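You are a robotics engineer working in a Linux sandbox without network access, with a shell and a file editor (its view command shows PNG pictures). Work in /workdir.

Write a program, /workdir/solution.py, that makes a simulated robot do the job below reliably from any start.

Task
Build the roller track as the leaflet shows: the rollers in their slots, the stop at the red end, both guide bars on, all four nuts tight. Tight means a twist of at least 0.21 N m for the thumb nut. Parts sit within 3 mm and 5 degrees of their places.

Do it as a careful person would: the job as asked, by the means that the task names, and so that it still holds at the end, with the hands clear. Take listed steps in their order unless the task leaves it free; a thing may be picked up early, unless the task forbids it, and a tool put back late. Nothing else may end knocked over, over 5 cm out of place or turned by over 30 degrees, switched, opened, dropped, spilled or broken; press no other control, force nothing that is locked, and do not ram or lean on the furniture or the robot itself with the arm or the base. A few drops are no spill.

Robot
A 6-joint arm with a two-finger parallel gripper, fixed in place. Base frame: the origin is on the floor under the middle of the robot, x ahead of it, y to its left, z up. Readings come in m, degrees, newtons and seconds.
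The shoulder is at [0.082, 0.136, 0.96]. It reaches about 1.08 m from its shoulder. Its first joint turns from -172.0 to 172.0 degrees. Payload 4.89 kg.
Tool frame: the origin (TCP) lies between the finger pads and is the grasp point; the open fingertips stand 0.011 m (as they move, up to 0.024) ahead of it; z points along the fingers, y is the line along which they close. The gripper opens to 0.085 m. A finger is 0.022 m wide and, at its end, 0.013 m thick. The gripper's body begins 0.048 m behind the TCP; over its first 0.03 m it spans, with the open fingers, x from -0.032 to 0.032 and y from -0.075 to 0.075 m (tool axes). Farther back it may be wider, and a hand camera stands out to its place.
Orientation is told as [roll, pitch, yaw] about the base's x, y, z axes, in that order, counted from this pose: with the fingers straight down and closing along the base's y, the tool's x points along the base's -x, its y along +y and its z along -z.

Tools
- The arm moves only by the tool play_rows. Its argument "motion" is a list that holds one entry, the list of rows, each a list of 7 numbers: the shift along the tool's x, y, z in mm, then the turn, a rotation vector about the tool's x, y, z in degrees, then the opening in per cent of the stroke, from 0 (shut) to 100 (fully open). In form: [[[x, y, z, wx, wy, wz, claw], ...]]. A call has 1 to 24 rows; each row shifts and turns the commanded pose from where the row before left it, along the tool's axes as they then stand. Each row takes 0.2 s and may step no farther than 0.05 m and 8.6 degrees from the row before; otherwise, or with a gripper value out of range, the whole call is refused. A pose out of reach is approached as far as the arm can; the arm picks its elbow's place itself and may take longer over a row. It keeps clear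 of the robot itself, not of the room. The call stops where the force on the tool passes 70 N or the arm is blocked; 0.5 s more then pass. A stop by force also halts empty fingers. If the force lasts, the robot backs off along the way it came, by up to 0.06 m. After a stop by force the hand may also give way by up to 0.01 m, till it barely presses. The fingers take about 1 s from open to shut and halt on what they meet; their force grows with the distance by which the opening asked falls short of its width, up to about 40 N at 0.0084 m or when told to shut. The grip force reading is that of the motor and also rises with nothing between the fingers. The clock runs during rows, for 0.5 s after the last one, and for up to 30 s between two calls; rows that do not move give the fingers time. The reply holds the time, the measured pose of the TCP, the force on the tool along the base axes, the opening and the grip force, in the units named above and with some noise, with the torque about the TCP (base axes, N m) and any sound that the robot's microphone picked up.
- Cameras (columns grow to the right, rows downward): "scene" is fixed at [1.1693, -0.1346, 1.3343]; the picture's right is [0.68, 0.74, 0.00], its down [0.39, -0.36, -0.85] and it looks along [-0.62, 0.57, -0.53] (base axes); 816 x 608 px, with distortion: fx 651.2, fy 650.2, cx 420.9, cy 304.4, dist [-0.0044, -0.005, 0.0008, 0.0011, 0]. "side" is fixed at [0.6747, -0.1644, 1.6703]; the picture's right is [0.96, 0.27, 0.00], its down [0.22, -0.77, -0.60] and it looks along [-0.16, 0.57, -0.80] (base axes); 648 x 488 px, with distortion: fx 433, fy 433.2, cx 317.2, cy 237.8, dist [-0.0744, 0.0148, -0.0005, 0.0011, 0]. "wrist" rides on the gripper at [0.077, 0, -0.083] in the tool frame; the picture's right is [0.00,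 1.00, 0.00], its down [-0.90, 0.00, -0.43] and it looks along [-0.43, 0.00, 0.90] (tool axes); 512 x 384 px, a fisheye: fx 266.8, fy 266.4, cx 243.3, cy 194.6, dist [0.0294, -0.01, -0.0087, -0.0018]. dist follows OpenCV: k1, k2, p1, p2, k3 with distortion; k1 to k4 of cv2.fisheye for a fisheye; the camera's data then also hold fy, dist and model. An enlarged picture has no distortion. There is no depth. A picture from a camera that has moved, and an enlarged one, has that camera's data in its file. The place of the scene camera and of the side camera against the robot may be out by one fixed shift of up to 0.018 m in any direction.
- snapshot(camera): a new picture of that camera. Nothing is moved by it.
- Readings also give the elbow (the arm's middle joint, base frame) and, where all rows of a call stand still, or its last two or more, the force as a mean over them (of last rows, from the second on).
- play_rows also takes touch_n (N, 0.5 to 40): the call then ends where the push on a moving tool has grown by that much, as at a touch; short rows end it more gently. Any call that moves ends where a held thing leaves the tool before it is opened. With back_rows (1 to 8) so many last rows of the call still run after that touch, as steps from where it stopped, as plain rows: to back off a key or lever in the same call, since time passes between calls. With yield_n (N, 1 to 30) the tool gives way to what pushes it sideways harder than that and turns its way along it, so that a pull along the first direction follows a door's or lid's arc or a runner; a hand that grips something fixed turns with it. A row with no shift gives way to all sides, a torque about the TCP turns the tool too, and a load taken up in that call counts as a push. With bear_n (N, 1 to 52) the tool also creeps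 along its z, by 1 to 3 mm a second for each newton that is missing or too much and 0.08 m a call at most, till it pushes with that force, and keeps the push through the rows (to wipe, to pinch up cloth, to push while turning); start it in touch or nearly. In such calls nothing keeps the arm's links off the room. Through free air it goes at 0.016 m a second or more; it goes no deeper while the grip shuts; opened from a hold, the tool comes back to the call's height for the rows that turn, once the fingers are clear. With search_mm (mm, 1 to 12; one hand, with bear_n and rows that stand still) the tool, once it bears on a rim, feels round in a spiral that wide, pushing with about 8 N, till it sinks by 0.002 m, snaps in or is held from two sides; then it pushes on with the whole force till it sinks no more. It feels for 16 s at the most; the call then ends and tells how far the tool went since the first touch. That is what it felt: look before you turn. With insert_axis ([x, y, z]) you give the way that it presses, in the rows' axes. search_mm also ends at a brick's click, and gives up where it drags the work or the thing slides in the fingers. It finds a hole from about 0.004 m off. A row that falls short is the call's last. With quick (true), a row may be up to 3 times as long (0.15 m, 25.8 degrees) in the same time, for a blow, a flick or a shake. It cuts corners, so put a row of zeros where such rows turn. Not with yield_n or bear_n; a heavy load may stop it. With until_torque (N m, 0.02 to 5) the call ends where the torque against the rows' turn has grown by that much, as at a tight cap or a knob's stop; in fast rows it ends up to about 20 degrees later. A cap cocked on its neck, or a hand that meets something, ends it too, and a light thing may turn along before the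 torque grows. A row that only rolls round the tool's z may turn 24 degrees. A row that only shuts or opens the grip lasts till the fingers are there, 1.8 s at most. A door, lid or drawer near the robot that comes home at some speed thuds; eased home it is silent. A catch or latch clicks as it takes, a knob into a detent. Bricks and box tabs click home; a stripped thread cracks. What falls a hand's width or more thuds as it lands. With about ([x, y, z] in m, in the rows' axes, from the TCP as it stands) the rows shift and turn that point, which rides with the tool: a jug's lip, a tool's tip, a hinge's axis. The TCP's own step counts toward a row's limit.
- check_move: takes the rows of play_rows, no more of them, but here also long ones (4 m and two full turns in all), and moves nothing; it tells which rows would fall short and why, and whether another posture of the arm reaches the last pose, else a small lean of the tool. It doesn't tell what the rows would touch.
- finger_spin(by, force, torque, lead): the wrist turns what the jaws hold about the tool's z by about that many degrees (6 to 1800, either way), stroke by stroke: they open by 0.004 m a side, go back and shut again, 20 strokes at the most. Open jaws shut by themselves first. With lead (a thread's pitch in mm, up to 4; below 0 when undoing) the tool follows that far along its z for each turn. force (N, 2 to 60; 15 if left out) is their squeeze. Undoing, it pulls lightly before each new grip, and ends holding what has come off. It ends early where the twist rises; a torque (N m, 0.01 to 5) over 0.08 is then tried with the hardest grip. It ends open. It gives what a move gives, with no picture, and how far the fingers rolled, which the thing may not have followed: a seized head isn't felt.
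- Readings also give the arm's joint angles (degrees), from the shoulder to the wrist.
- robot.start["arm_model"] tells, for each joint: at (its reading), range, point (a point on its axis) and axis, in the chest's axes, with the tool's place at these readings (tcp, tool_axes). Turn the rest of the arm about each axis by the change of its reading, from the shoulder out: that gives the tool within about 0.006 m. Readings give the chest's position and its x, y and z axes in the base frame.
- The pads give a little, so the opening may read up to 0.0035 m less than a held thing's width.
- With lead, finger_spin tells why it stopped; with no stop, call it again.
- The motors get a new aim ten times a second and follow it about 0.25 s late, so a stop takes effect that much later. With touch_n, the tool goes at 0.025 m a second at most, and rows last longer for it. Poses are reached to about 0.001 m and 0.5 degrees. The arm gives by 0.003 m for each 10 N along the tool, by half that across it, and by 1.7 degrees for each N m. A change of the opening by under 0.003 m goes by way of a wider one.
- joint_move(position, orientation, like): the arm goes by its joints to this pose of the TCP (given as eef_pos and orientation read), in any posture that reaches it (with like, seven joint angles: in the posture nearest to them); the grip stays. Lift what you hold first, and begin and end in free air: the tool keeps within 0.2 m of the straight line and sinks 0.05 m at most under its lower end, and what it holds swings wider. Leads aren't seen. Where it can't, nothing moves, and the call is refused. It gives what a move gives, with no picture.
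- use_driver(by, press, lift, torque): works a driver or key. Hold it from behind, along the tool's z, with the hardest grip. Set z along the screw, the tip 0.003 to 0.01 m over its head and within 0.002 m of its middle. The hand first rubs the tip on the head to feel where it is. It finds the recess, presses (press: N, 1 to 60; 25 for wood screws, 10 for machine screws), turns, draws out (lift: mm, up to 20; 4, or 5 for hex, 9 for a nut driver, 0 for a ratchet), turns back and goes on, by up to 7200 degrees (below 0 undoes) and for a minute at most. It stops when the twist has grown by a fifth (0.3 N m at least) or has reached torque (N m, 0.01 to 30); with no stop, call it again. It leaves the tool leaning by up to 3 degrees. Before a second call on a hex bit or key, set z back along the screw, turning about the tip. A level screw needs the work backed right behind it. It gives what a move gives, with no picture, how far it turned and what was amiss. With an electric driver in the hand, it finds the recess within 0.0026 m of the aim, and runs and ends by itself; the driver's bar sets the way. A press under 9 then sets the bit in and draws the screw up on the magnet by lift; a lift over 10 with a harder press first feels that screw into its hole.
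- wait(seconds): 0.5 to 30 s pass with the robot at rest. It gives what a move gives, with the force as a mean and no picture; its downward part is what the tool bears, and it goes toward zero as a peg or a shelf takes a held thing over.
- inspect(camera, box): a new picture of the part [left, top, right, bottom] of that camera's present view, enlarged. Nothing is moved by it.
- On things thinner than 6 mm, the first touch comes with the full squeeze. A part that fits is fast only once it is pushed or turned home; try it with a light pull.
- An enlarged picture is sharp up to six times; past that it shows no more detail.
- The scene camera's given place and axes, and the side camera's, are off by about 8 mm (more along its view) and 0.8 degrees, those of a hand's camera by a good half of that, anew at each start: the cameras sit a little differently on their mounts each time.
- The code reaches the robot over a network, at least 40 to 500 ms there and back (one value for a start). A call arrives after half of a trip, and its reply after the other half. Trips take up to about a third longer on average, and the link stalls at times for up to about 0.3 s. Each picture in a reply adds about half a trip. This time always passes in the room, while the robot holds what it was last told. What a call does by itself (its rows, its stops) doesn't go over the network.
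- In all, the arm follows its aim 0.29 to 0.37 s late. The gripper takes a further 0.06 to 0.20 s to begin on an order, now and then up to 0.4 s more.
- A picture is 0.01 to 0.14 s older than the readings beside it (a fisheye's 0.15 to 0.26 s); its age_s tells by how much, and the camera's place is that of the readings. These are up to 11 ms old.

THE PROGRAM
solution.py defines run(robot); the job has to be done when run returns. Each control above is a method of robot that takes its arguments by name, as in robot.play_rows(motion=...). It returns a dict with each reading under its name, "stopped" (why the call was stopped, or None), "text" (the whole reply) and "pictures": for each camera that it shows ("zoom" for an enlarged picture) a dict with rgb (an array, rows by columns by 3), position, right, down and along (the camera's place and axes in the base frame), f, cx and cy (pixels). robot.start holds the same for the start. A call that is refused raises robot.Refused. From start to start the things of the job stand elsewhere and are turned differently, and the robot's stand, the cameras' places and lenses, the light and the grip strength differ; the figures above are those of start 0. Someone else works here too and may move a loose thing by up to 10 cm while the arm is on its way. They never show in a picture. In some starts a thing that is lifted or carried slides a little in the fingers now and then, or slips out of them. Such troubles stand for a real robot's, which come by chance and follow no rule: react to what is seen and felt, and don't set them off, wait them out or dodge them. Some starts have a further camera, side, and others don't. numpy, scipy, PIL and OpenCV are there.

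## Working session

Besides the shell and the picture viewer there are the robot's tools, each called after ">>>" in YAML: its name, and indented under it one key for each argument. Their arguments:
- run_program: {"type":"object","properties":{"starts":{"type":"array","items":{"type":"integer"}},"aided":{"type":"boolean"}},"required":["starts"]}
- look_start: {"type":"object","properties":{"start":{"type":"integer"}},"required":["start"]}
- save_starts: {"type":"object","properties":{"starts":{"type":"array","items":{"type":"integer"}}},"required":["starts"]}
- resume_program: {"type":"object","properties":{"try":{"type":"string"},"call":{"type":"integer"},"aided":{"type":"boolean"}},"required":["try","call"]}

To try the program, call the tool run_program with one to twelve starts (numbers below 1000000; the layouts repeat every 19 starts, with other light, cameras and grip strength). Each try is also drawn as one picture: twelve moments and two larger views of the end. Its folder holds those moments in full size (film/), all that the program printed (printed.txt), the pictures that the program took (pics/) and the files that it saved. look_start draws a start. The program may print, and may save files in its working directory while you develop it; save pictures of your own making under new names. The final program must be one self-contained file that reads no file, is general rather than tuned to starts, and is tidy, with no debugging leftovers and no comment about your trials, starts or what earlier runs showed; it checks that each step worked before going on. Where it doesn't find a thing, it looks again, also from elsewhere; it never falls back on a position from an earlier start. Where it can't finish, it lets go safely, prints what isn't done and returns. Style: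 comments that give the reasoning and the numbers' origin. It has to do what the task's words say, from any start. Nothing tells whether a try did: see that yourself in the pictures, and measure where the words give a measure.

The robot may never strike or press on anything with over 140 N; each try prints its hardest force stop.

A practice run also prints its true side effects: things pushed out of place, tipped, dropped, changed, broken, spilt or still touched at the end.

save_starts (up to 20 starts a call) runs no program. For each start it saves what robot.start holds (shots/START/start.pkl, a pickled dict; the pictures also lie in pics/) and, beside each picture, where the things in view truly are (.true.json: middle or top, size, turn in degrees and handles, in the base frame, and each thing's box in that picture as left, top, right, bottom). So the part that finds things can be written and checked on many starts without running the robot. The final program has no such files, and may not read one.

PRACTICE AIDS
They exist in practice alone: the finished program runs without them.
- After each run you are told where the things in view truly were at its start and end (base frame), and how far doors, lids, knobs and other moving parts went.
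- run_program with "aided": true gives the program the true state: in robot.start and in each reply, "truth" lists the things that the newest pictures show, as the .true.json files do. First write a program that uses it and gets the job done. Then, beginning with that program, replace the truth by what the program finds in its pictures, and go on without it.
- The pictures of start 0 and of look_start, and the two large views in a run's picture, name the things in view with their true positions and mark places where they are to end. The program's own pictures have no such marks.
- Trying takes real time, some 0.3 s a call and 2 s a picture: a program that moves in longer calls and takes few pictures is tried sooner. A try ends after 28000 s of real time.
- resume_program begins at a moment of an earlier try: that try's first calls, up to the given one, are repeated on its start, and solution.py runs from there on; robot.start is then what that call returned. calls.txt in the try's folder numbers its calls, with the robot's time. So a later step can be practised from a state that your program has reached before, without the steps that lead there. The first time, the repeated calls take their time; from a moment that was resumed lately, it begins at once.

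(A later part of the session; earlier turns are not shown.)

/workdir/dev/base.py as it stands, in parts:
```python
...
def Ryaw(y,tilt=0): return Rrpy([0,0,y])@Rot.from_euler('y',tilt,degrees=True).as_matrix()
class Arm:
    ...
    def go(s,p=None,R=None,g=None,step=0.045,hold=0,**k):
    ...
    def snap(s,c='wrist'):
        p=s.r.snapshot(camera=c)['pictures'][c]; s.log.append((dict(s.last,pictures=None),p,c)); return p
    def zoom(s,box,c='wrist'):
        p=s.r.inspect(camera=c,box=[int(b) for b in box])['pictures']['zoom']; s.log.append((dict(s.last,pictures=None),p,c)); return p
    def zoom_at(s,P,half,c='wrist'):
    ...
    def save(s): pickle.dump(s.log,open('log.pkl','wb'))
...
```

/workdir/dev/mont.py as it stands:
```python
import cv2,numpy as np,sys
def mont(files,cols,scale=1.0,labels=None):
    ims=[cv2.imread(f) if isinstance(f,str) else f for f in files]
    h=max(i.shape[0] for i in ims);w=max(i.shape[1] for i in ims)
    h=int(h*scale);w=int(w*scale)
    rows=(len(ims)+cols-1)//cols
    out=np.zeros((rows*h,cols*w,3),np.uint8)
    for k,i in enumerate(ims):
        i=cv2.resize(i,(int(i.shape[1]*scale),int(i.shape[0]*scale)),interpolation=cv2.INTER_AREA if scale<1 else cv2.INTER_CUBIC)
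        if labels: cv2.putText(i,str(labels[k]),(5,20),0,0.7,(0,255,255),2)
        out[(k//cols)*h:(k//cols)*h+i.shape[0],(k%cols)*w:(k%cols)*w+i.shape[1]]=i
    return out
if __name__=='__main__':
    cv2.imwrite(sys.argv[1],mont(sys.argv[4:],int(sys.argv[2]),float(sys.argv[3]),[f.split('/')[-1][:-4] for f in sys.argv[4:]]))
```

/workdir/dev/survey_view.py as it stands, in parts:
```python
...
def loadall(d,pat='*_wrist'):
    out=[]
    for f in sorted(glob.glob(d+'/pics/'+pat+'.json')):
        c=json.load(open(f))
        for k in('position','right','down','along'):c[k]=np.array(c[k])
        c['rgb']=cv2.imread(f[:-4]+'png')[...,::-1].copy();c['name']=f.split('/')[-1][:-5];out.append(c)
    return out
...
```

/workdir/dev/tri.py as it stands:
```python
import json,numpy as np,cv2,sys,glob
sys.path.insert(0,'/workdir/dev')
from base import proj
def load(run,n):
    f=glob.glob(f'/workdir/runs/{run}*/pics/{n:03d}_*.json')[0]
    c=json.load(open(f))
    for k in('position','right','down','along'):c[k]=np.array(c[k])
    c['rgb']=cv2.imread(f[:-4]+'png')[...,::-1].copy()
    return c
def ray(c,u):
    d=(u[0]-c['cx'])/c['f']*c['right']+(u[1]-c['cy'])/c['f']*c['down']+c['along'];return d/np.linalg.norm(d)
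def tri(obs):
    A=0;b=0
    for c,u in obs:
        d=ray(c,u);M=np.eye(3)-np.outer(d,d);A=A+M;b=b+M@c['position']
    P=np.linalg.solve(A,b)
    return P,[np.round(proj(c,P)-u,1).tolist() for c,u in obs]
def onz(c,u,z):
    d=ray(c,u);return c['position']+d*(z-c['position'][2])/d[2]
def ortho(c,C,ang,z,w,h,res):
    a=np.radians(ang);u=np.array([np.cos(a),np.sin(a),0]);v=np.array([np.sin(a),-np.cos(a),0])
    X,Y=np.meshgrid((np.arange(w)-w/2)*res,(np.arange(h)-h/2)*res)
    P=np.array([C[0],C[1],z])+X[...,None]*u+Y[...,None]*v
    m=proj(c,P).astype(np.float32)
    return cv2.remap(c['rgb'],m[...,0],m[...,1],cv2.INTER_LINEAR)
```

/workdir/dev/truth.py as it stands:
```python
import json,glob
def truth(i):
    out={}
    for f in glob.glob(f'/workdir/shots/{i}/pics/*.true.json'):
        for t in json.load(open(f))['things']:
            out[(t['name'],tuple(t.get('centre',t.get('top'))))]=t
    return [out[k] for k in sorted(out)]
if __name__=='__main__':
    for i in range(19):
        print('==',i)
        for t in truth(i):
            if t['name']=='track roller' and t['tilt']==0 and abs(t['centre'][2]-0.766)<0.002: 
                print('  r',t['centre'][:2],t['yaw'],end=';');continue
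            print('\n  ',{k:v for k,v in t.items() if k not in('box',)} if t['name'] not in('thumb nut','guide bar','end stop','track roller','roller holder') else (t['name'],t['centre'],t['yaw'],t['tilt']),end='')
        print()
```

View /workdir/view/a.png

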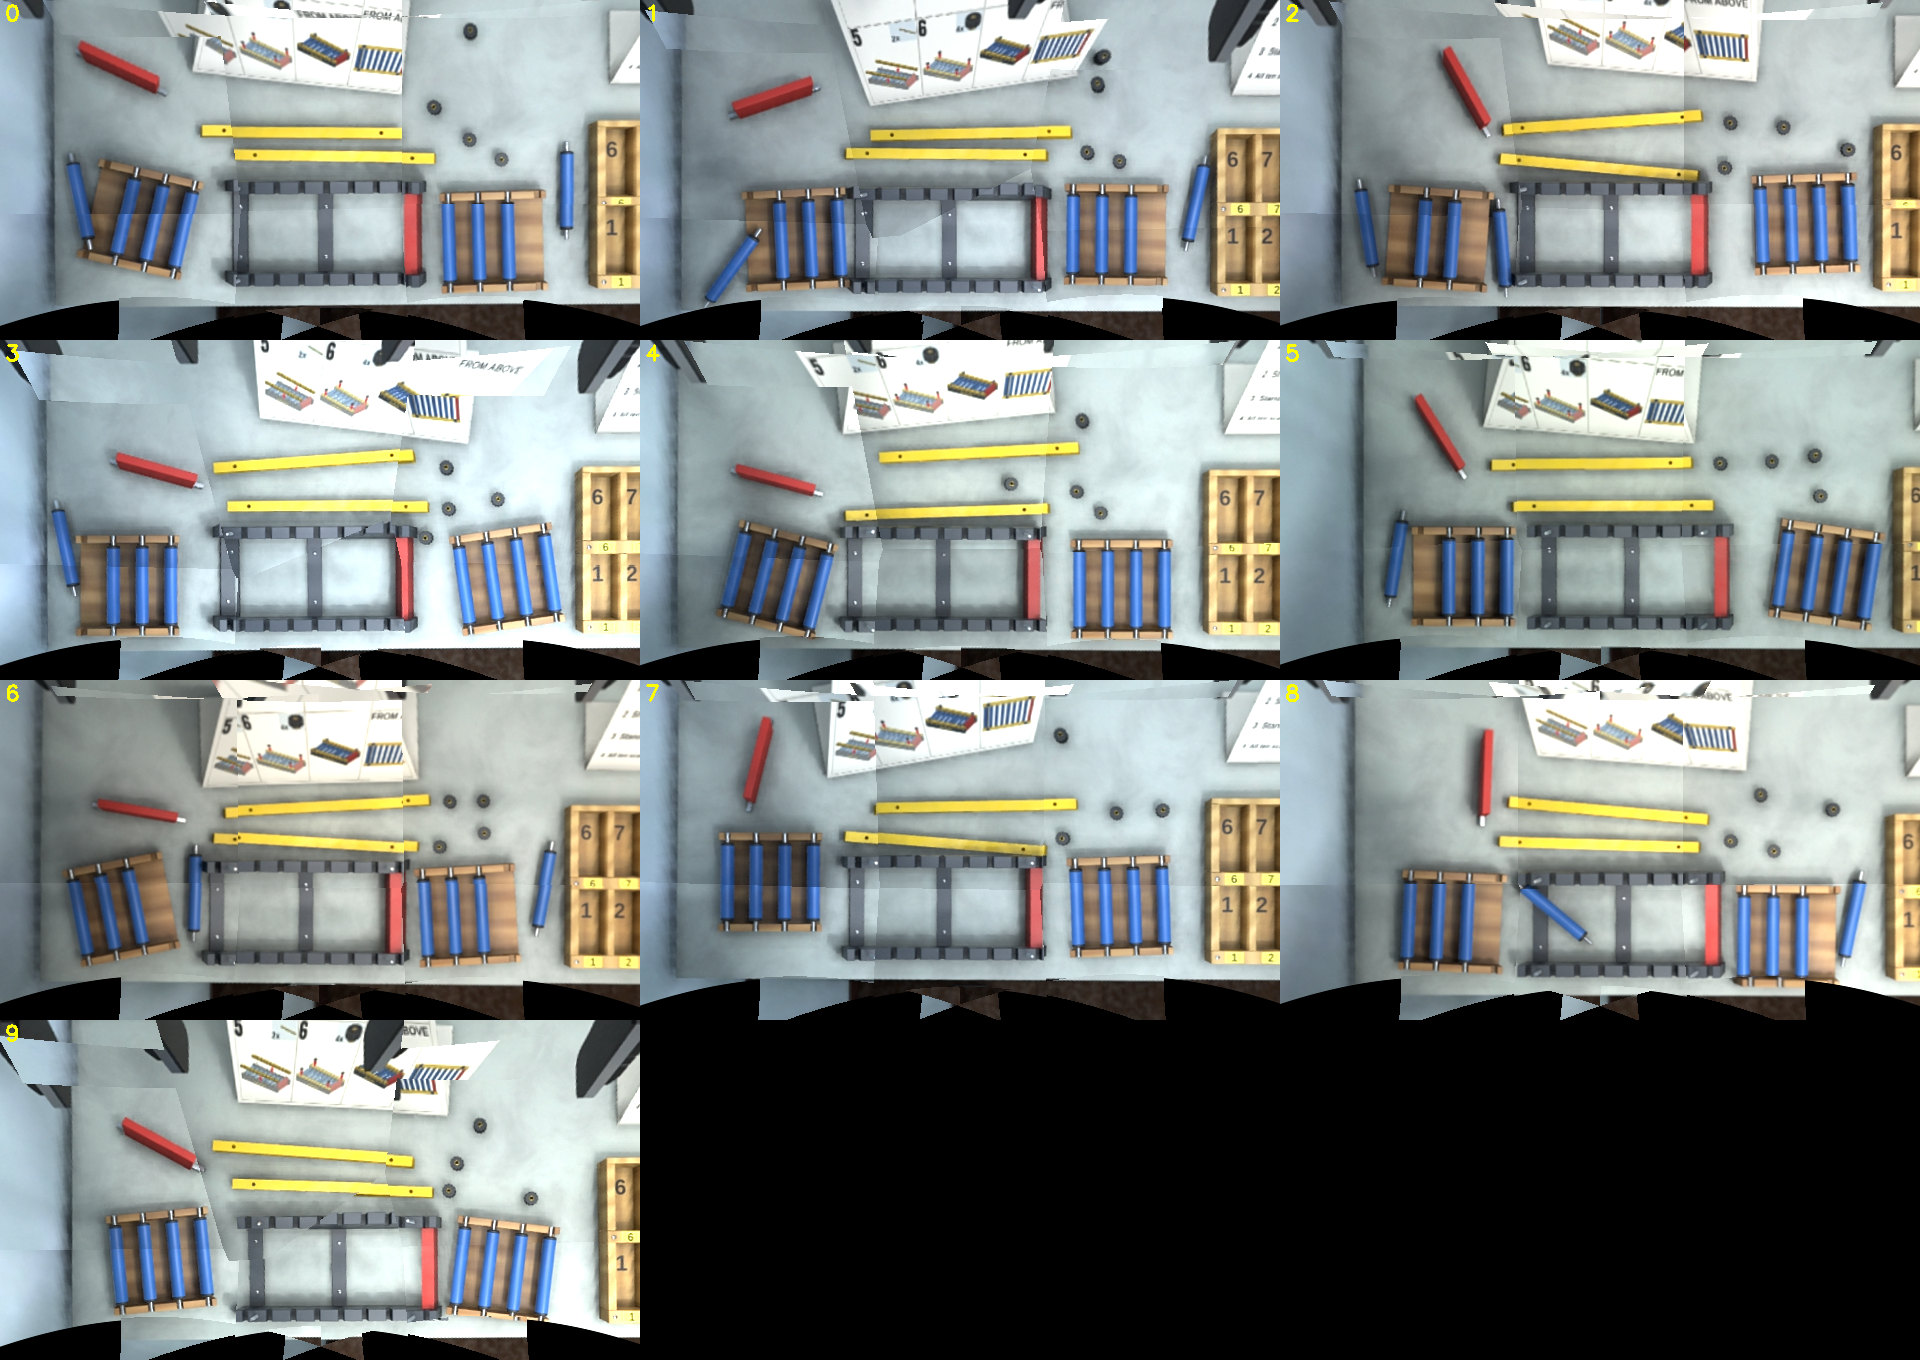

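View /workdir/view/b.png

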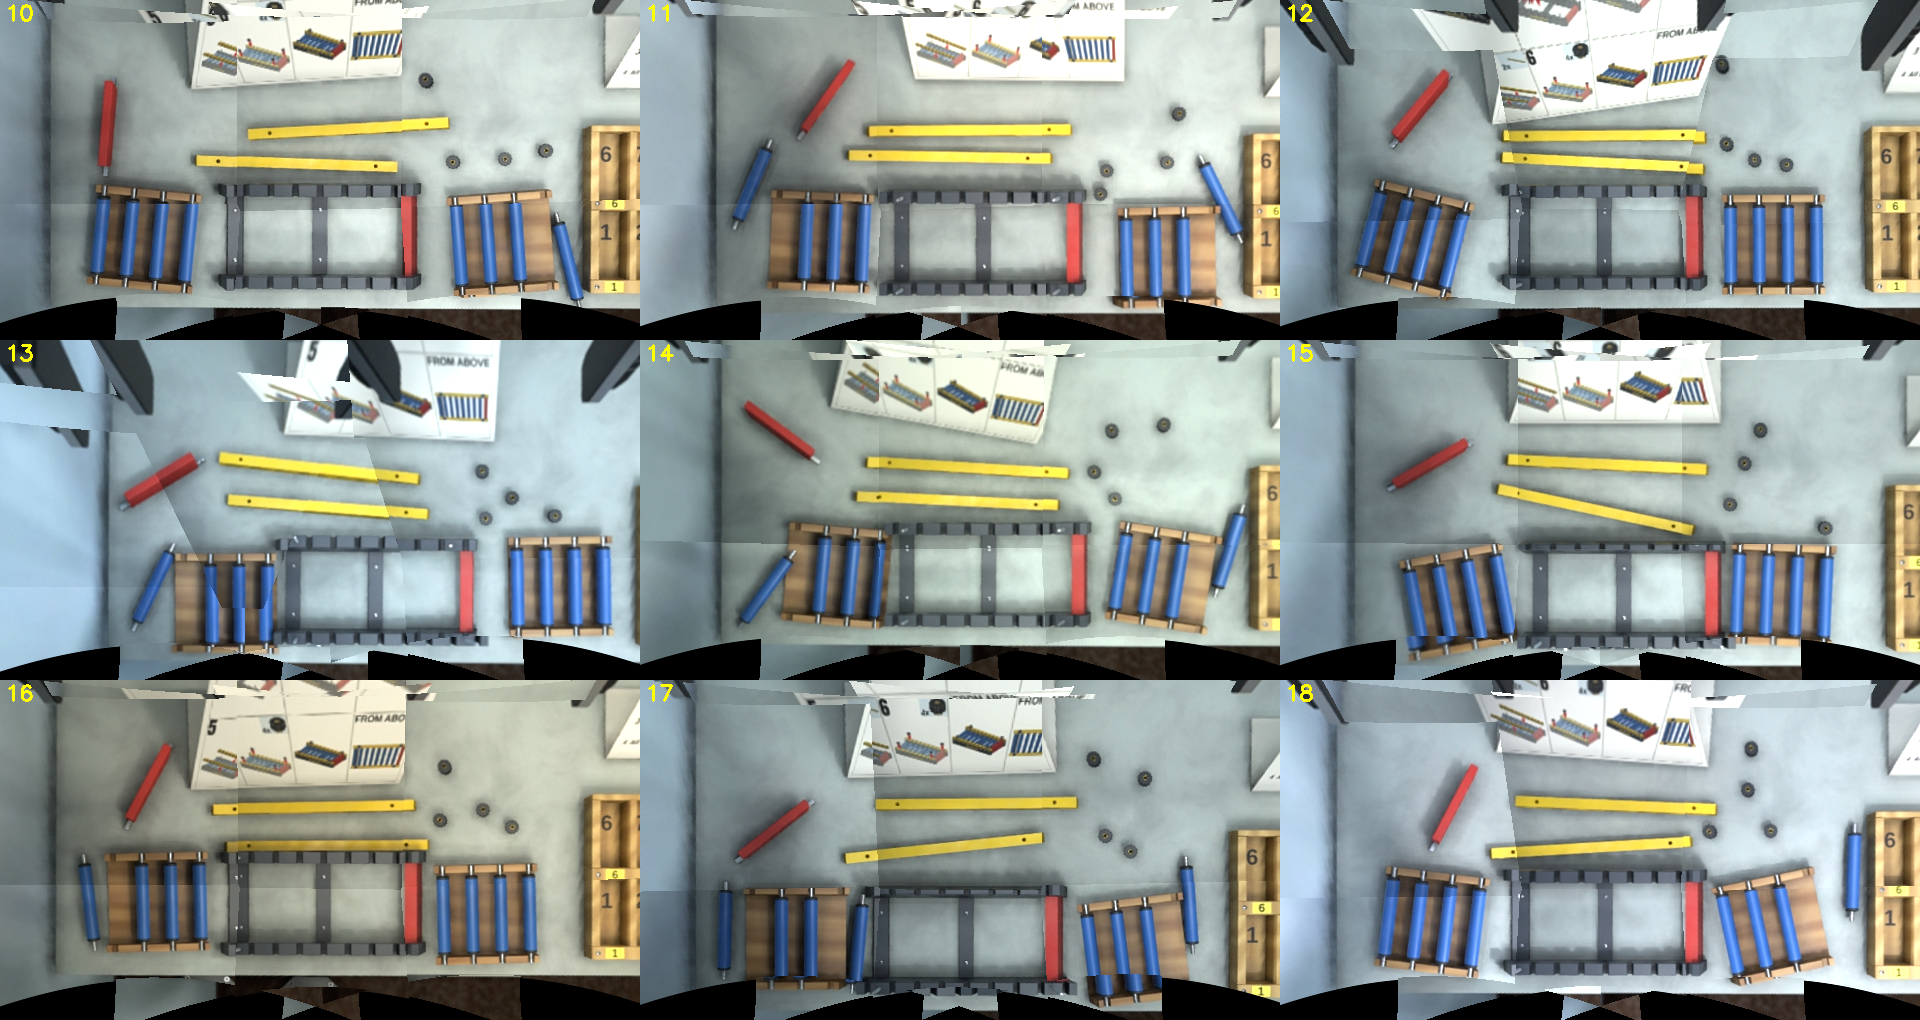

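```bash
cd /workdir
cat > dev/p4.py <<'E'
def run(robot):
    a=Arm(robot)
    u=np.array([1,-1,0])/2**.5;v=np.array([1,1,0])/2**.5
    C=np.array([0.5269,0.4483,0.785])
    # calibration views
    for s,w,h,yaw,tilt in ((0,0.0,0.17,45,0),(0.12,0.05,0.13,45,-15),(-0.12,0.0,0.13,45,10),(0.0,0,0.13,-45,0),(0.0,0,0.13,135,0),(0.1,0.0,0.13,135,-20),(-0.1,0.0,0.13,-45,-20),(0.0,0.05,0.13,175,0)):
        a.go(C+u*s+v*w+[0,0,h],Ryaw(yaw,tilt),hold=3);a.zoom([110,10,380,280]);a.snap()
    for P in ([0.77,0.211,0.755],[0.926,0.143,0.752],[0.179,0.706,0.756]):
        for d in(-0.04,0.04):
            a.go(np.array(P)+u*d+[0,0,0.14],Ryaw(45),hold=3);a.zoom([110,10,380,280])
    a.go(C+u*0.2+[0,0,0.2],Ryaw(30),g=35,hold=3);a.zoom_at(a.p+[0,0,0.12],130,'scene')
    a.go(C+u*0.2+[0,0,0.2],Ryaw(120),g=35,hold=3);a.zoom_at(a.p+[0,0,0.12],130,'scene')
    a.go(C+u*0.2+[0,0,0.2],Ryaw(-60),g=55,hold=3);a.zoom_at(a.p+[0,0,0.12],130,'scene')
    a.save()
E
cat dev/base.py dev/p4.py | sed 's/^        print(.t.,/        if l["stopped"]: print("t",/' > solution.py
python3 -c "
import sys;sys.path.insert(0,'dev')
from tri import *
c=load('003',0) if 0 else None
c=json.load(open('shots/0/pics/000_scene.json'))
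for k in('position','right','down','along'):c[k]=np.array(c[k])
u=np.array([1,-1,0])/2**.5
for px,z in(((200,412),0),((450,189),.74),((600,192),.74),((345,189),.74)): print(onz(c,px,z),onz(c,px,z)@u)
print(np.array([0.156,0.828,0])@u)
"
```

```text
[-0.38993712  0.3874874   0.        ] -0.5497221468303222
[0.14519518 0.90237666 0.74      ] -0.5354081607341158
[0.39738981 1.14915416 0.74      ] -0.5315776697737271
[-0.02389566  0.71870601  0.74      ] -0.5250986785315056
-0.47517575695735986
```

>>> run_program:
  starts: [1]
  aided: true

```text
start 1: the program ran to its end; ended at 74 s after 49 calls; force stops 0; side effects: none; picture: runs/008_start1/film.png
truly, at the start (base frame, m): track roller middle [0.179, 0.706, 0.756], turned -81.0 degrees; track roller middle [0.289, 0.677, 0.766], turned -42.0 degrees; track roller middle [0.33, 0.64, 0.766], turned -42.0 degrees; track roller middle [0.372, 0.602, 0.766], turned -42.0 degrees; track roller middle [0.711, 0.271, 0.766], turned -46.0 degrees; track roller middle [0.75, 0.231, 0.766], turned -46.0 degrees; track roller middle [0.79, 0.191, 0.766], turned -46.0 degrees; track roller middle [0.926, 0.143, 0.752], turned 123.0 degrees; end stop middle [0.475, 0.886, 0.761], turned 64.0 degrees; guide bar middle [0.706, 0.561, 0.748], turned -44.0 degrees; guide bar middle [0.643, 0.566, 0.748], turned -45.0 degrees; thumb nut middle [0.844, 0.369, 0.749], turned 45.0 degrees; thumb nut middle [0.878, 0.311, 0.749], turned -122.0 degrees; thumb nut middle [1.003, 0.482, 0.749], turned -88.0 degrees; thumb nut middle [0.955, 0.451, 0.749], turned 131.0 degrees; roller holder middle [0.31, 0.659, 0.755], turned -42.0 degrees
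truly, at the end (base frame, m): track roller middle [0.179, 0.706, 0.756], turned -81.0 degrees; track roller middle [0.289, 0.677, 0.766], turned -42.0 degrees; track roller middle [0.33, 0.64, 0.766], turned -42.0 degrees; track roller middle [0.372, 0.602, 0.766], turned -42.0 degrees; track roller middle [0.711, 0.271, 0.766], turned -46.0 degrees; track roller middle [0.75, 0.231, 0.766], turned -46.0 degrees; track roller middle [0.79, 0.191, 0.766], turned -46.0 degrees; track roller middle [0.926, 0.143, 0.752], turned 123.0 degrees; end stop middle [0.475, 0.886, 0.761], turned 64.0 degrees; guide bar middle [0.706, 0.561, 0.748], turned -44.0 degrees; guide bar middle [0.643, 0.566, 0.748], turned -45.0 degrees; thumb nut middle [0.844, 0.369, 0.749], turned 45.0 degrees; thumb nut middle [0.878, 0.311, 0.749], turned -122.0 degrees; thumb nut middle [1.003, 0.482, 0.749], turned -88.0 degrees; thumb nut middle [0.955, 0.451, 0.749], turned 131.0 degrees; roller holder middle [0.77, 0.211, 0.755], turned -46.0 degrees
```

```bash
cd /workdir; ls runs/008_start1/pics/*zoom.png | tr '\n' ' ' | sed 's/runs.008_start1.pics.//g'; python3 - <<'E'
import sys,glob;sys.path.insert(0,'dev')
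from mont import *
f=sorted(glob.glob('runs/008_start1/pics/*zoom.png'))
g=lambda x:np.clip(cv2.imread(x).astype(float)**0.7*6,0,255).astype(np.uint8)
cv2.imwrite('view/a.png',mont([g(x)[:,104:712] for x in f[-3:]],3,1,[x[-12:-9] for x in f[-3:]]))
cv2.imwrite('view/b.png',mont([g(x) for x in f[-9:-3]],3,1,[x[-12:-9] for x in f[-9:-3]]))
E
```

```text
002_zoom.png 006_zoom.png 009_zoom.png 013_zoom.png 018_zoom.png 021_zoom.png 027_zoom.png 031_zoom.png 035_zoom.png 039_zoom.png 042_zoom.png 046_zoom.png 048_zoom.png 050_zoom.png 054_zoom.png 056_zoom.png 060_zoom.png 
```

View /workdir/view/a.png

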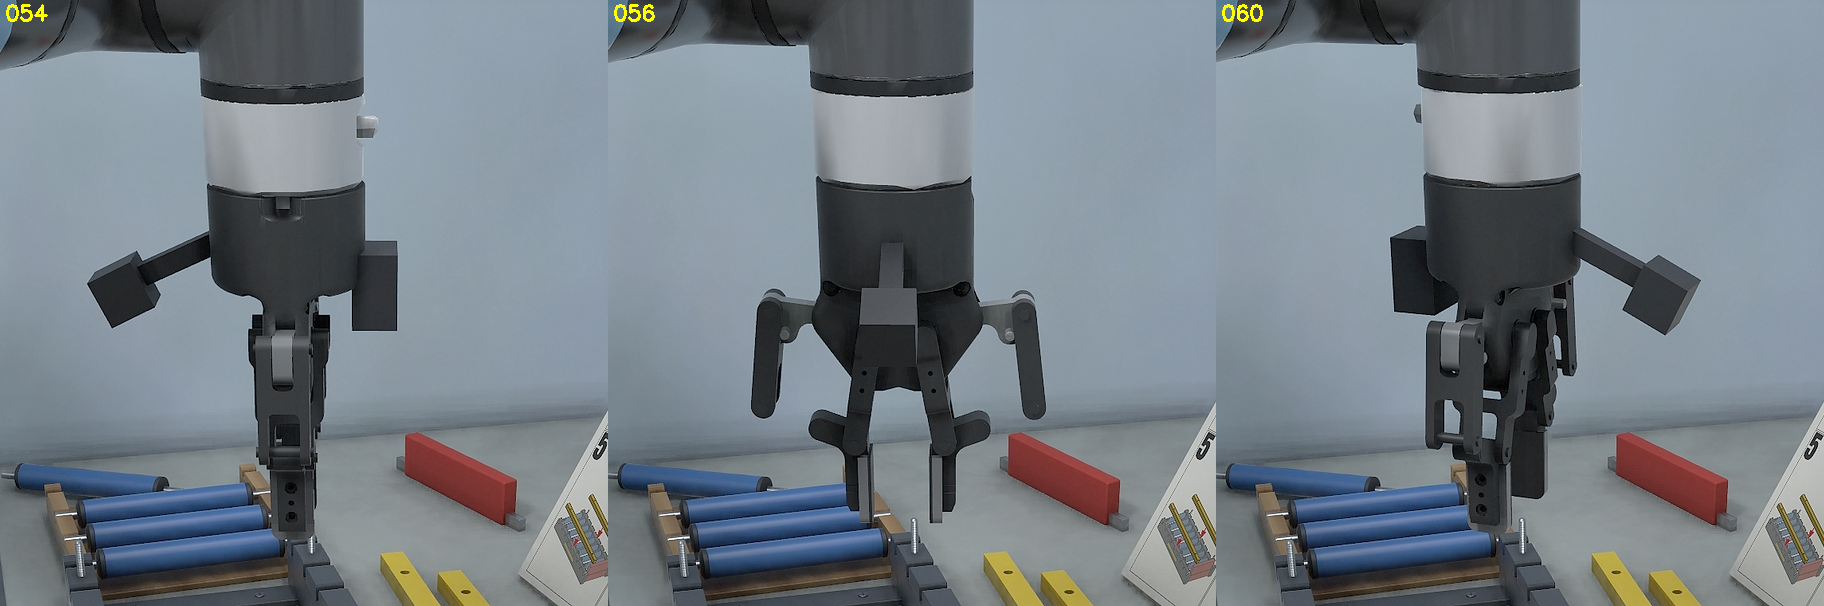

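View /workdir/view/b.png

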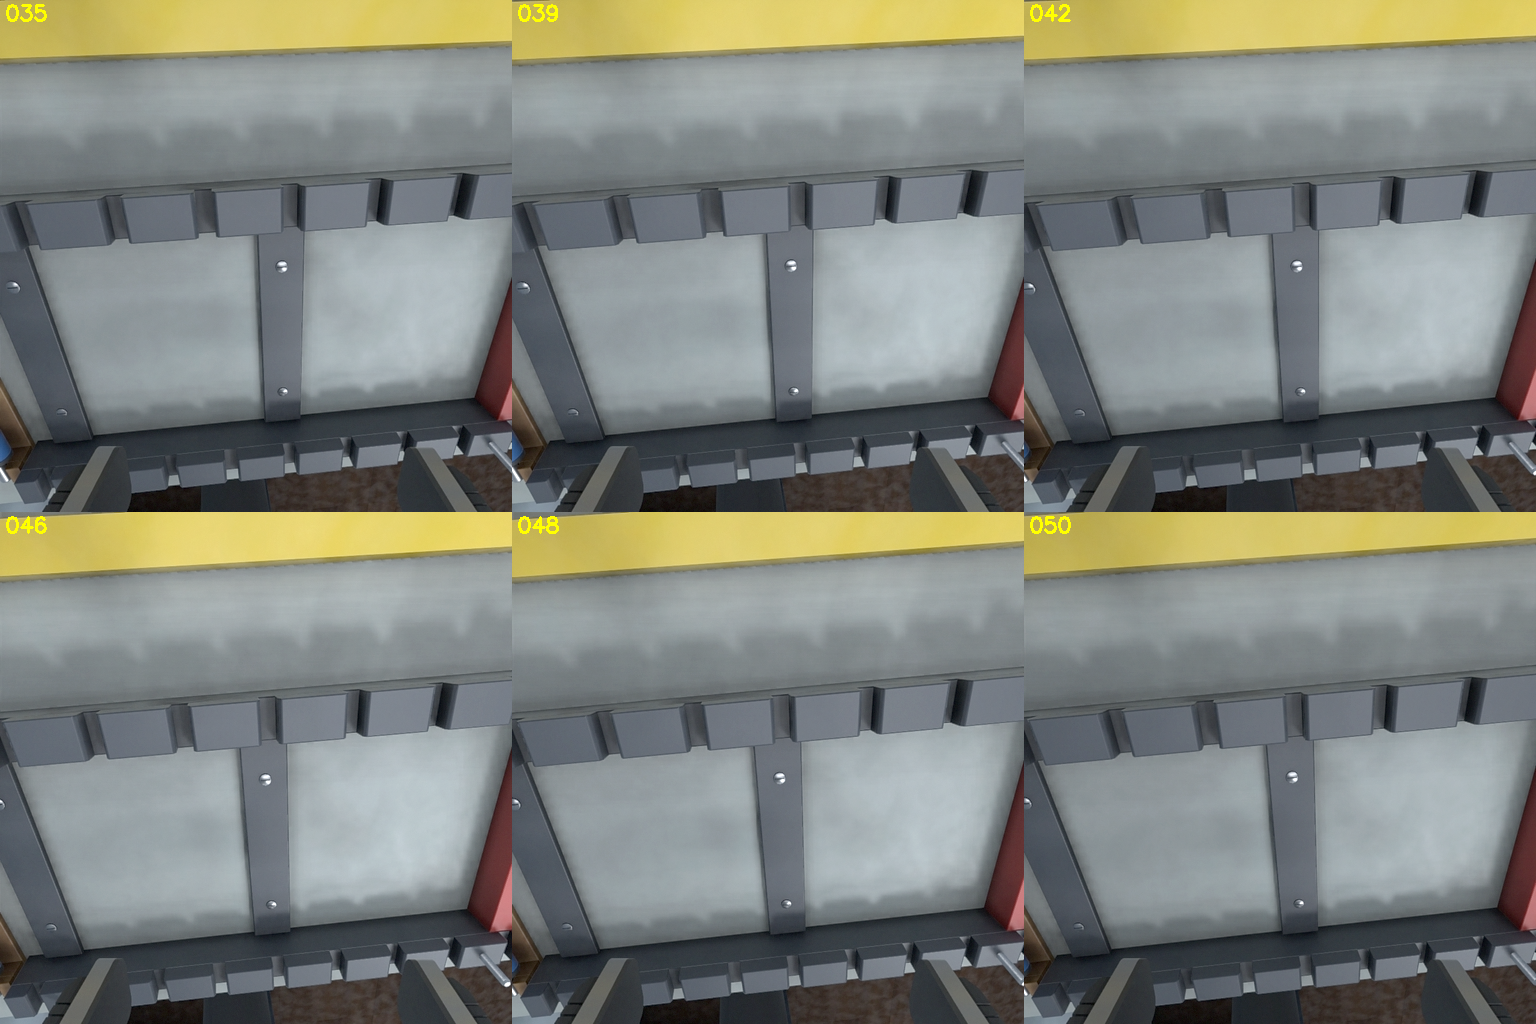

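```bash
cd /workdir; python3 -c "
import pickle
L=pickle.load(open('runs/008_start1/log.pkl','rb'))
for r,p,c in L[14:19]: print(r['eef_pos'],r['orientation'],r['joint angles'],[v for k,v in r.items() if 'reach' in k])
print(pickle.load(open('shots/1/start.pkl','rb'))['arm_model'])
"
mkdir -p src; cat > build.sh <<'E'
#!/bin/bash
# usage: build.sh [probe.py]  -> solution.py
cd /workdir
python3 - "$@" <<'P'
import glob,sys
parts=[open(f).read().strip('\n') for f in sorted(glob.glob('src/*.py'))+sys.argv[1:]]
open('solution.py','w').write('\n\n\n'.join(parts)+'\n')
P
python3 -m py_compile solution.py
E
chmod +x build.sh
cat > src/00_head.py <<'E'
"""Builds the roller track: eight rollers, the end stop, two guide bars, four thumb nuts.

The wrist camera is first calibrated on the track's frame, which also gives the frame's place.
Each part is then found, looked at again just before the grasp, measured once more in the
hand, set in by touch, and checked in a picture. Lengths are in m, angles in degrees.
"""
import cv2
import numpy as np
from scipy import ndimage
from scipy.optimize import least_squares
from scipy.spatial.transform import Rotation

MM = 0.001
UP = np.array([0.0, 0.0, 1.0])
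BENCH_HEIGHT = 0.74  # a standard bench; only the first guess of the calibration

# The frame, measured in close pictures. Its axes: origin on the bench under its middle,
# x toward the red end, z up.
SLOT_X = np.arange(-4, 5) * 45 * MM  # eight roller slots, then the stop's
SLOT_FLOOR = 32 * MM
RAIL_Y, RAIL_HALF_WIDTH, RAIL_HALF_LENGTH, RAIL_TOP = 91 * MM, 11 * MM, 200 * MM, 45 * MM
STUD_X, STUD_TOP = 157.5 * MM, 74 * MM
CROSS_PIECES = [(-165 * MM, 12 * MM, 6 * MM), (0.0, 12 * MM, 6 * MM),  # x, half width, top
                (180 * MM, 12 * MM, SLOT_FLOOR)]  # the last is the red one


class Failure(Exception):
    """A step cannot be finished."""


# ---------------------------------------------------------------------------- geometry

def unit(vector):
    return vector / np.maximum(np.linalg.norm(vector, axis=-1, keepdims=True), 1e-12)


def wrap(angle):
    return (angle + 180.0) % 360.0 - 180.0


def turn(axis, angle):
    return Rotation.from_rotvec(np.asarray(axis, float) * angle, degrees=True).as_matrix()


def heading(vector):
    return np.degrees(np.arctan2(vector[1], vector[0]))


def level(angle):
    """The level unit vector with this heading."""
    return turn(UP, angle)[:, 0]


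def swing(start, end):
    """The rotation vector of the shortest turn from one direction to another."""
    axis = np.cross(start, end)
    return unit(axis) * np.degrees(np.arctan2(np.linalg.norm(axis), np.dot(start, end)))


class Pose:
    """A place p and axes R (as columns); it maps its own coordinates to the outer ones."""

    def __init__(self, p, R):
        self.p, self.R = np.array(p, float), np.array(R, float)

    def __call__(self, points):
        return np.asarray(points, float) @ self.R.T + self.p

    def __matmul__(self, other):
        return Pose(self(other.p), self.R @ other.R)

    def inverse(self):
        return Pose(-self.R.T @ self.p, self.R.T)

    def local(self, points):
        return (np.asarray(points, float) - self.p) @ self.R

    def shifted(self, shift):
        return Pose(self.p + shift, self.R)

    def raised(self, height):
        return self.shifted(height * UP)

    def nudged(self, step):
        """Shifted (mm) and turned (degrees) along its own axes."""
        return self @ Pose(np.asarray(step[:3]) * MM, turn(step[3:], 1.0))


FINGERS_DOWN = np.diag([-1.0, 1.0, -1.0])


def tool_axes(yaw, lean=(0.0, 0.0, 0.0)):
    """Fingers down and the camera looking toward yaw, then leaned by a rotation vector."""
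    return turn(lean, 1.0) @ turn(UP, yaw) @ FINGERS_DOWN


def lean_toward(direction, angle):
    """The lean that swings the fingertips toward this heading."""
    return np.cross(-UP, level(direction)) * angle
E
cat > src/10_camera.py <<'E'
# ---------------------------------------------------------------------------- pictures

class View:
    """A picture with its camera; the camera's axes are right, down and along."""

    def __init__(self, picture):
        self.rgb = np.ascontiguousarray(picture["rgb"])
        axes = np.array([picture["right"], picture["down"], picture["along"]], float).T
        self.stated = Pose(picture["position"], Rotation.from_matrix(axes).as_matrix())
        self.camera = self.stated
        self.focal = np.array([picture["f"], picture.get("fy", picture["f"])])
        self.centre = np.array([picture["cx"], picture["cy"]])
        # The fixed cameras only give a first hint, so their slight distortion is ignored.
        self.fisheye = np.array(picture["dist"]) if picture.get("model") == "fisheye" else None
        self.size = np.array(self.rgb.shape[1::-1])

    def _bend(self, angle):
        return angle * (1 + np.polyval([*self.fisheye[::-1], 0.0], angle ** 2))

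    def project(self, points, camera=None):
        seen = (camera or self.camera).local(points)
        flat, depth = seen[..., :2], seen[..., 2:]
        if self.fisheye is None:
            return flat / np.maximum(depth, MM) * self.focal + self.centre
        angle = np.arctan2(np.linalg.norm(flat, axis=-1, keepdims=True), depth)
        return unit(flat) * self._bend(np.minimum(angle, 1.3)) * self.focal + self.centre

    def flatten(self, pixels):
        """Where the pixels' rays meet the plane one unit ahead of the camera."""
        flat = (np.asarray(pixels, float) - self.centre) / self.focal
        if self.fisheye is None:
            return flat
        radius = np.linalg.norm(flat, axis=-1, keepdims=True)
        angle = radius
        for _ in range(6):
            angle = angle + radius - self._bend(angle)
        return unit(flat) * np.tan(np.minimum(angle, 1.3))

    def at_height(self, pixels, height):
        flat = self.flatten(pixels)
        rays = np.concatenate([flat, np.ones_like(flat[..., :1])], axis=-1) @ self.camera.R.T
        drop = np.minimum(rays[..., 2:], -0.05)  # rays to the horizon end far away
        return self.camera.p + rays * (height - self.camera.p[2]) / drop

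    def inside(self, pixels, margin=2):
        return np.all((pixels >= margin) & (pixels <= self.size - 1 - margin), axis=-1)


def sample(image, pixels):
    """The image's values at a 2-D array of pixels, interpolated; 0 outside."""
    pixels = np.clip(pixels, -9, 9999).astype(np.float32)
    return cv2.remap(image, pixels[..., 0], pixels[..., 1], cv2.INTER_LINEAR)
E
cat > src/30_frame.py <<'E'
# ---------------------------------------------------------------------------- the frame

def frame_boxes():
    """The frame's top faces as (x from, x to, y from, y to, height)."""
    mouth = 6 * MM  # half a slot's width at the top of its chamfers
    starts = [-RAIL_HALF_LENGTH, *(SLOT_X + mouth)]
    ends = [*(SLOT_X - mouth), RAIL_HALF_LENGTH]
    inner = RAIL_Y - RAIL_HALF_WIDTH
    teeth = [(x0, x1, y - RAIL_HALF_WIDTH, y + RAIL_HALF_WIDTH, RAIL_TOP)
             for y in (-RAIL_Y, RAIL_Y) for x0, x1 in zip(starts, ends)]
    return teeth, [(x - half, x + half, -inner, inner, top) for x, half, top in CROSS_PIECES]


def frame_edges():
    """Points on the top edges that can stand dark against the bench, with outward normals."""
    teeth, crosses = frame_boxes()
    points = [([x, y, top], [0, side, 0]) for x0, x1, y0, y1, top in teeth
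              for y, side in ((y0, -1), (y1, 1)) for x in np.linspace(x0, x1, 6)[1:-1]]
    points += [([x, y, top], [side, 0, 0]) for x0, x1, y0, y1, top in crosses
               for x, side in ((x0, -1), (x1, 1)) for y in np.linspace(y0, y1, 26)[2:-2]]
    return np.array([p for p, _ in points]), np.array([n for _, n in points], float)


def match_edges(view, frame, reach):
    """For each edge point that is an outline in this view, the nearby step from dark to light.

    Gives the points in the frame's axes, the pixels found and the edges' normals there.
    """
    points, normals = frame_edges()
    outline = np.sum((points - frame.local(view.camera.p)) * normals, axis=1) > 2 * MM
    points, normals = points[outline], normals[outline]
    pixels = view.project(frame(points))
    along = unit(view.project(frame(points + np.cross(UP, normals) * MM)) - pixels)
    across = along[:, ::-1] * [1, -1]
    outward = view.project(frame(points + normals * MM)) - pixels
    across *= np.sign(np.sum(across * outward, axis=1))[:, None]
    span = max(3, int(reach * view.focal[0] / np.linalg.norm(view.camera.p - frame.p)))
    steps = np.arange(-span, span + 1)
    green = cv2.GaussianBlur(view.rgb[..., 1].astype(np.float32), (0, 0), 1.0)  # red is dark here
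    lines = pixels[:, None] + across[:, None] * steps[:, None]
    profile = sample(green, lines)
    slope = np.gradient(profile, axis=1)
    peak = np.argmax(slope[:, 1:-1] * np.exp(-(steps[1:-1] / span) ** 2), axis=1) + 1
    rows = np.arange(len(points))
    before, top, after = (slope[rows, peak + k] for k in (-1, 0, 1))
    offset = steps[peak] + 0.5 * (after - before) / np.maximum(2 * top - before - after, 1e-3)
    good = (top > 0.07 * profile[rows, peak]) & (top > 3) & (top >= np.maximum(before, after))
    good &= view.inside(lines[:, 0]) & view.inside(lines[:, -1])
    return points[good], (pixels + across * offset[:, None])[good], across[good]


def calibrate(views, frame):
    """Fits the frame's place and the wrist camera's mounting error to the frame's edges.

    Gives the frame, the camera's true pose within its stated one, and how many edge points
    agree to 0.3 mm. Views that are turned and leaned against each other tell the two apart.
    """
    def unpack(x):
        return frame.nudged([*x[:3], 0, 0, x[3]]), Pose([0, 0, 0], np.eye(3)).nudged(x[4:])

    def misses(x):
        place, mount = unpack(x)
        found = []
        for view, (points, pixels, normals) in zip(views, matches):
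            miss = np.sum((view.project(place(points), view.stated @ mount) - pixels) * normals, 1)
            found.append(miss / view.focal[0] * np.linalg.norm(place(points) - view.stated.p, axis=1))
        # The mounting is good to about 5 mm and half a degree, which holds it where views don't.
        return np.concatenate([np.concatenate(found) / MM, 0.1 * x[4:] / [5, 5, 5, 0.5, 0.5, 0.5]])

    x = np.zeros(10)
    for reach in (14, 9, 5, 2.5, 1.5):
        place, mount = unpack(x)
        for view in views:
            view.camera = view.stated @ mount
        matches = [match_edges(view, place, reach * MM) for view in views]
        x = least_squares(misses, x, loss="cauchy", f_scale=reach / 8, max_nfev=40).x
    place, mount = unpack(x)
    for view in views:
        view.camera = view.stated @ mount
    return place, mount, int(np.sum(np.abs(misses(x)[:-6]) < 0.3))
E
./build.sh; cat > dev/off.py <<'E'
import sys,glob,json,importlib
sys.path.insert(0,'/workdir');sys.path.insert(0,'/workdir/dev')
import solution as S
from solution import *
from mont import mont
np.set_printoptions(precision=4,suppress=True,linewidth=160)
def pic(f):
    c=json.load(open(f[:-4]+'.json' if f.endswith('.png') else f));c['rgb']=cv2.imread(f.rsplit('.',1)[0]+'.png')[...,::-1].copy();return c
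def views(d,pat='*'):
    out=[]
    for f in sorted(glob.glob(glob.glob('/workdir/runs/'+d)[0]+'/pics/'+pat+'.json')):
        v=View(pic(f));v.name=f.split('/')[-1][:-5];out.append(v)
    return out
E
cat > dev/t1.py <<'E'
from off import *
import time
F=Pose([0.5269,0.4483,0.74],turn(UP,-45))
for pat,n in(('*zoom',8),('*wrist',9)):
    V=views('008_start1',pat)[:n]
    t=time.time();f,m,k=calibrate(V,F);print(time.time()-t,f.p,heading(f.R[:,0]),m.p*1000,Rotation.from_matrix(m.R).as_rotvec(degrees=True),k)
    R={}
    for v in V:
        P,px,N=match_edges(v,f,0.0015)
        e=-np.sum((v.project(f(P))-px)*N,1)/v.focal[0]*np.linalg.norm(f(P)-v.camera.p,axis=1)*1000
        for p,ee in zip(P,e):
            key=('y',round(p[1]*1000)) if p[2]>0.04 else ('x',round(p[0]*1000))
            R.setdefault(key,{}).setdefault(v.name,[]).append(ee)
    for k in sorted(R): print(k,[round(float(np.median(e)),2) for e in R[k].values() if len(e)>4])
E
cd dev; python3 t1.py
```

```text
[0.5279, 0.4931, 0.9159] [5.6, -5.5, -138.0] [37.3, 32.9, 0.0, 80.0, 107.9, 96.0, 175.3] ['row 12 (row 12: joint 6 at its end (1 is at the shoulder); short by 0.003 m and 6.0 degrees)']
[0.5279, 0.4931, 0.9159] [5.6, -5.5, -138.0] [37.3, 32.9, 0.0, 80.0, 107.9, 96.0, 175.3] ['row 12 (row 12: joint 6 at its end (1 is at the shoulder); short by 0.003 m and 6.0 degrees)']
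[0.5303, 0.4912, 0.9158] [5.6, -5.4, -138.4] [37.0, 33.0, 0.0, 79.9, 107.9, 96.0, 175.4] []
[0.5318, 0.4882, 0.9158] [5.1, -5.4, -138.8] [36.6, 32.8, 0.0, 80.2, 108.0, 95.5, 175.4] []
[0.5347, 0.485, 0.9157] [5.1, -5.4, -138.8] [36.3, 32.7, 0.0, 80.3, 108.1, 95.5, 175.1] []
{'at': [40.81, 9.9, 0.0, 88.47, 98.37, 90.0, 40.81], 'range': [[-170.0, 170.0], [-95.0, 112.0], [0.0, 0.0], [2.0, 164.0], [-66.0, 273.0], [-170.0, 170.0], [-175.0, 175.0]], 'point': [[0.06, 0.0, 0.0], [-0.0302, 0.1044, 0.0], [-0.0302, 0.1044, 0.0], [0.1108, 0.0531, 0.4187], [0.4043, 0.3065, 0.3616], [0.3213, 0.4027, 0.3616], [0.397, 0.468, 0.2616]], 'axis': [[0.0, 0.0, 1.0], [-0.6536, 0.7569, 0.0], [0.0, 0.0, 0.0], [-0.6536, 0.7569, 0.0], [0.6536, -0.7569, 0.0], [-0.7569, -0.6536, -0.0001], [0.0, 0.0001, -1.0]], 'slides': [False, False, False, False, False, False, False], 'tcp': [0.397, 0.468, 0.1196], 'tool_axes': [[-1.0, -0.0001, 0.0], [0.0, 1.0, 0.0001], [0.0, 0.0001, -1.0]]}
0.4408438205718994 [0.5263 0.442  0.7435] -45.17398127686191 [-7.1038 -0.7734 -3.3701] [0.6522 0.6354 0.2629] 243
('x', -177) [0.39]
('x', -12) [0.08]
('x', 12) [1.03, -0.09]
('x', 168) [-0.49]
('x', 192) [-0.02, 0.33]
('y', -102) [0.29, -0.06, -0.25, -0.0, -0.05, 0.12]
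('y', 80) [0.09]
('y', 102) [-0.68, -0.04, 0.03, -0.05, -0.32, -0.01]
0.5881681442260742 [0.525  0.4433 0.7415] -45.08431935133564 [-3.6332 -3.9336 -2.4835] [-0.0455 -0.0109 -0.0633] 495
('x', -177) [2.23]
('x', -153) [0.25, -0.13]
('x', -12) [1.63, 0.87, 0.85, 0.06]
('x', 192) [0.54, 1.02, 0.16]
('y', -102) [0.09, -0.05, 0.08, -0.04, -0.06, -0.11]
('y', -80) []
('y', 80) [0.1]
('y', 102) [-0.01, -0.03, -0.05, -0.05, 0.05, 0.12, -0.07, 0.05]
```

```bash
cd /workdir/dev; cat > t2.py <<'E'
from off import *
F=Pose([0.5269,0.4483,0.74],turn(UP,-45))
V=views('008_start1','*zoom')[:8]
f,m,k=calibrate(V,F)
ims=[]
for v in V:
    im=np.clip(v.rgb[...,::-1]*1.5,0,255).astype(np.uint8)
    P,px,N=match_edges(v,f,0.003)
    for q in v.project(f(frame_edges()[0])): cv2.circle(im,tuple(np.round(np.clip(q,-99,999)).astype(int)),1,(0,255,255),-1)
    for q in px: cv2.circle(im,tuple(np.round(q).astype(int)),1,(0,0,255),-1)
    ims.append(im)
cv2.imwrite('../view/a.png',mont(ims,4,0.9))
E
python3 t2.py
```

```text
(no output)
```

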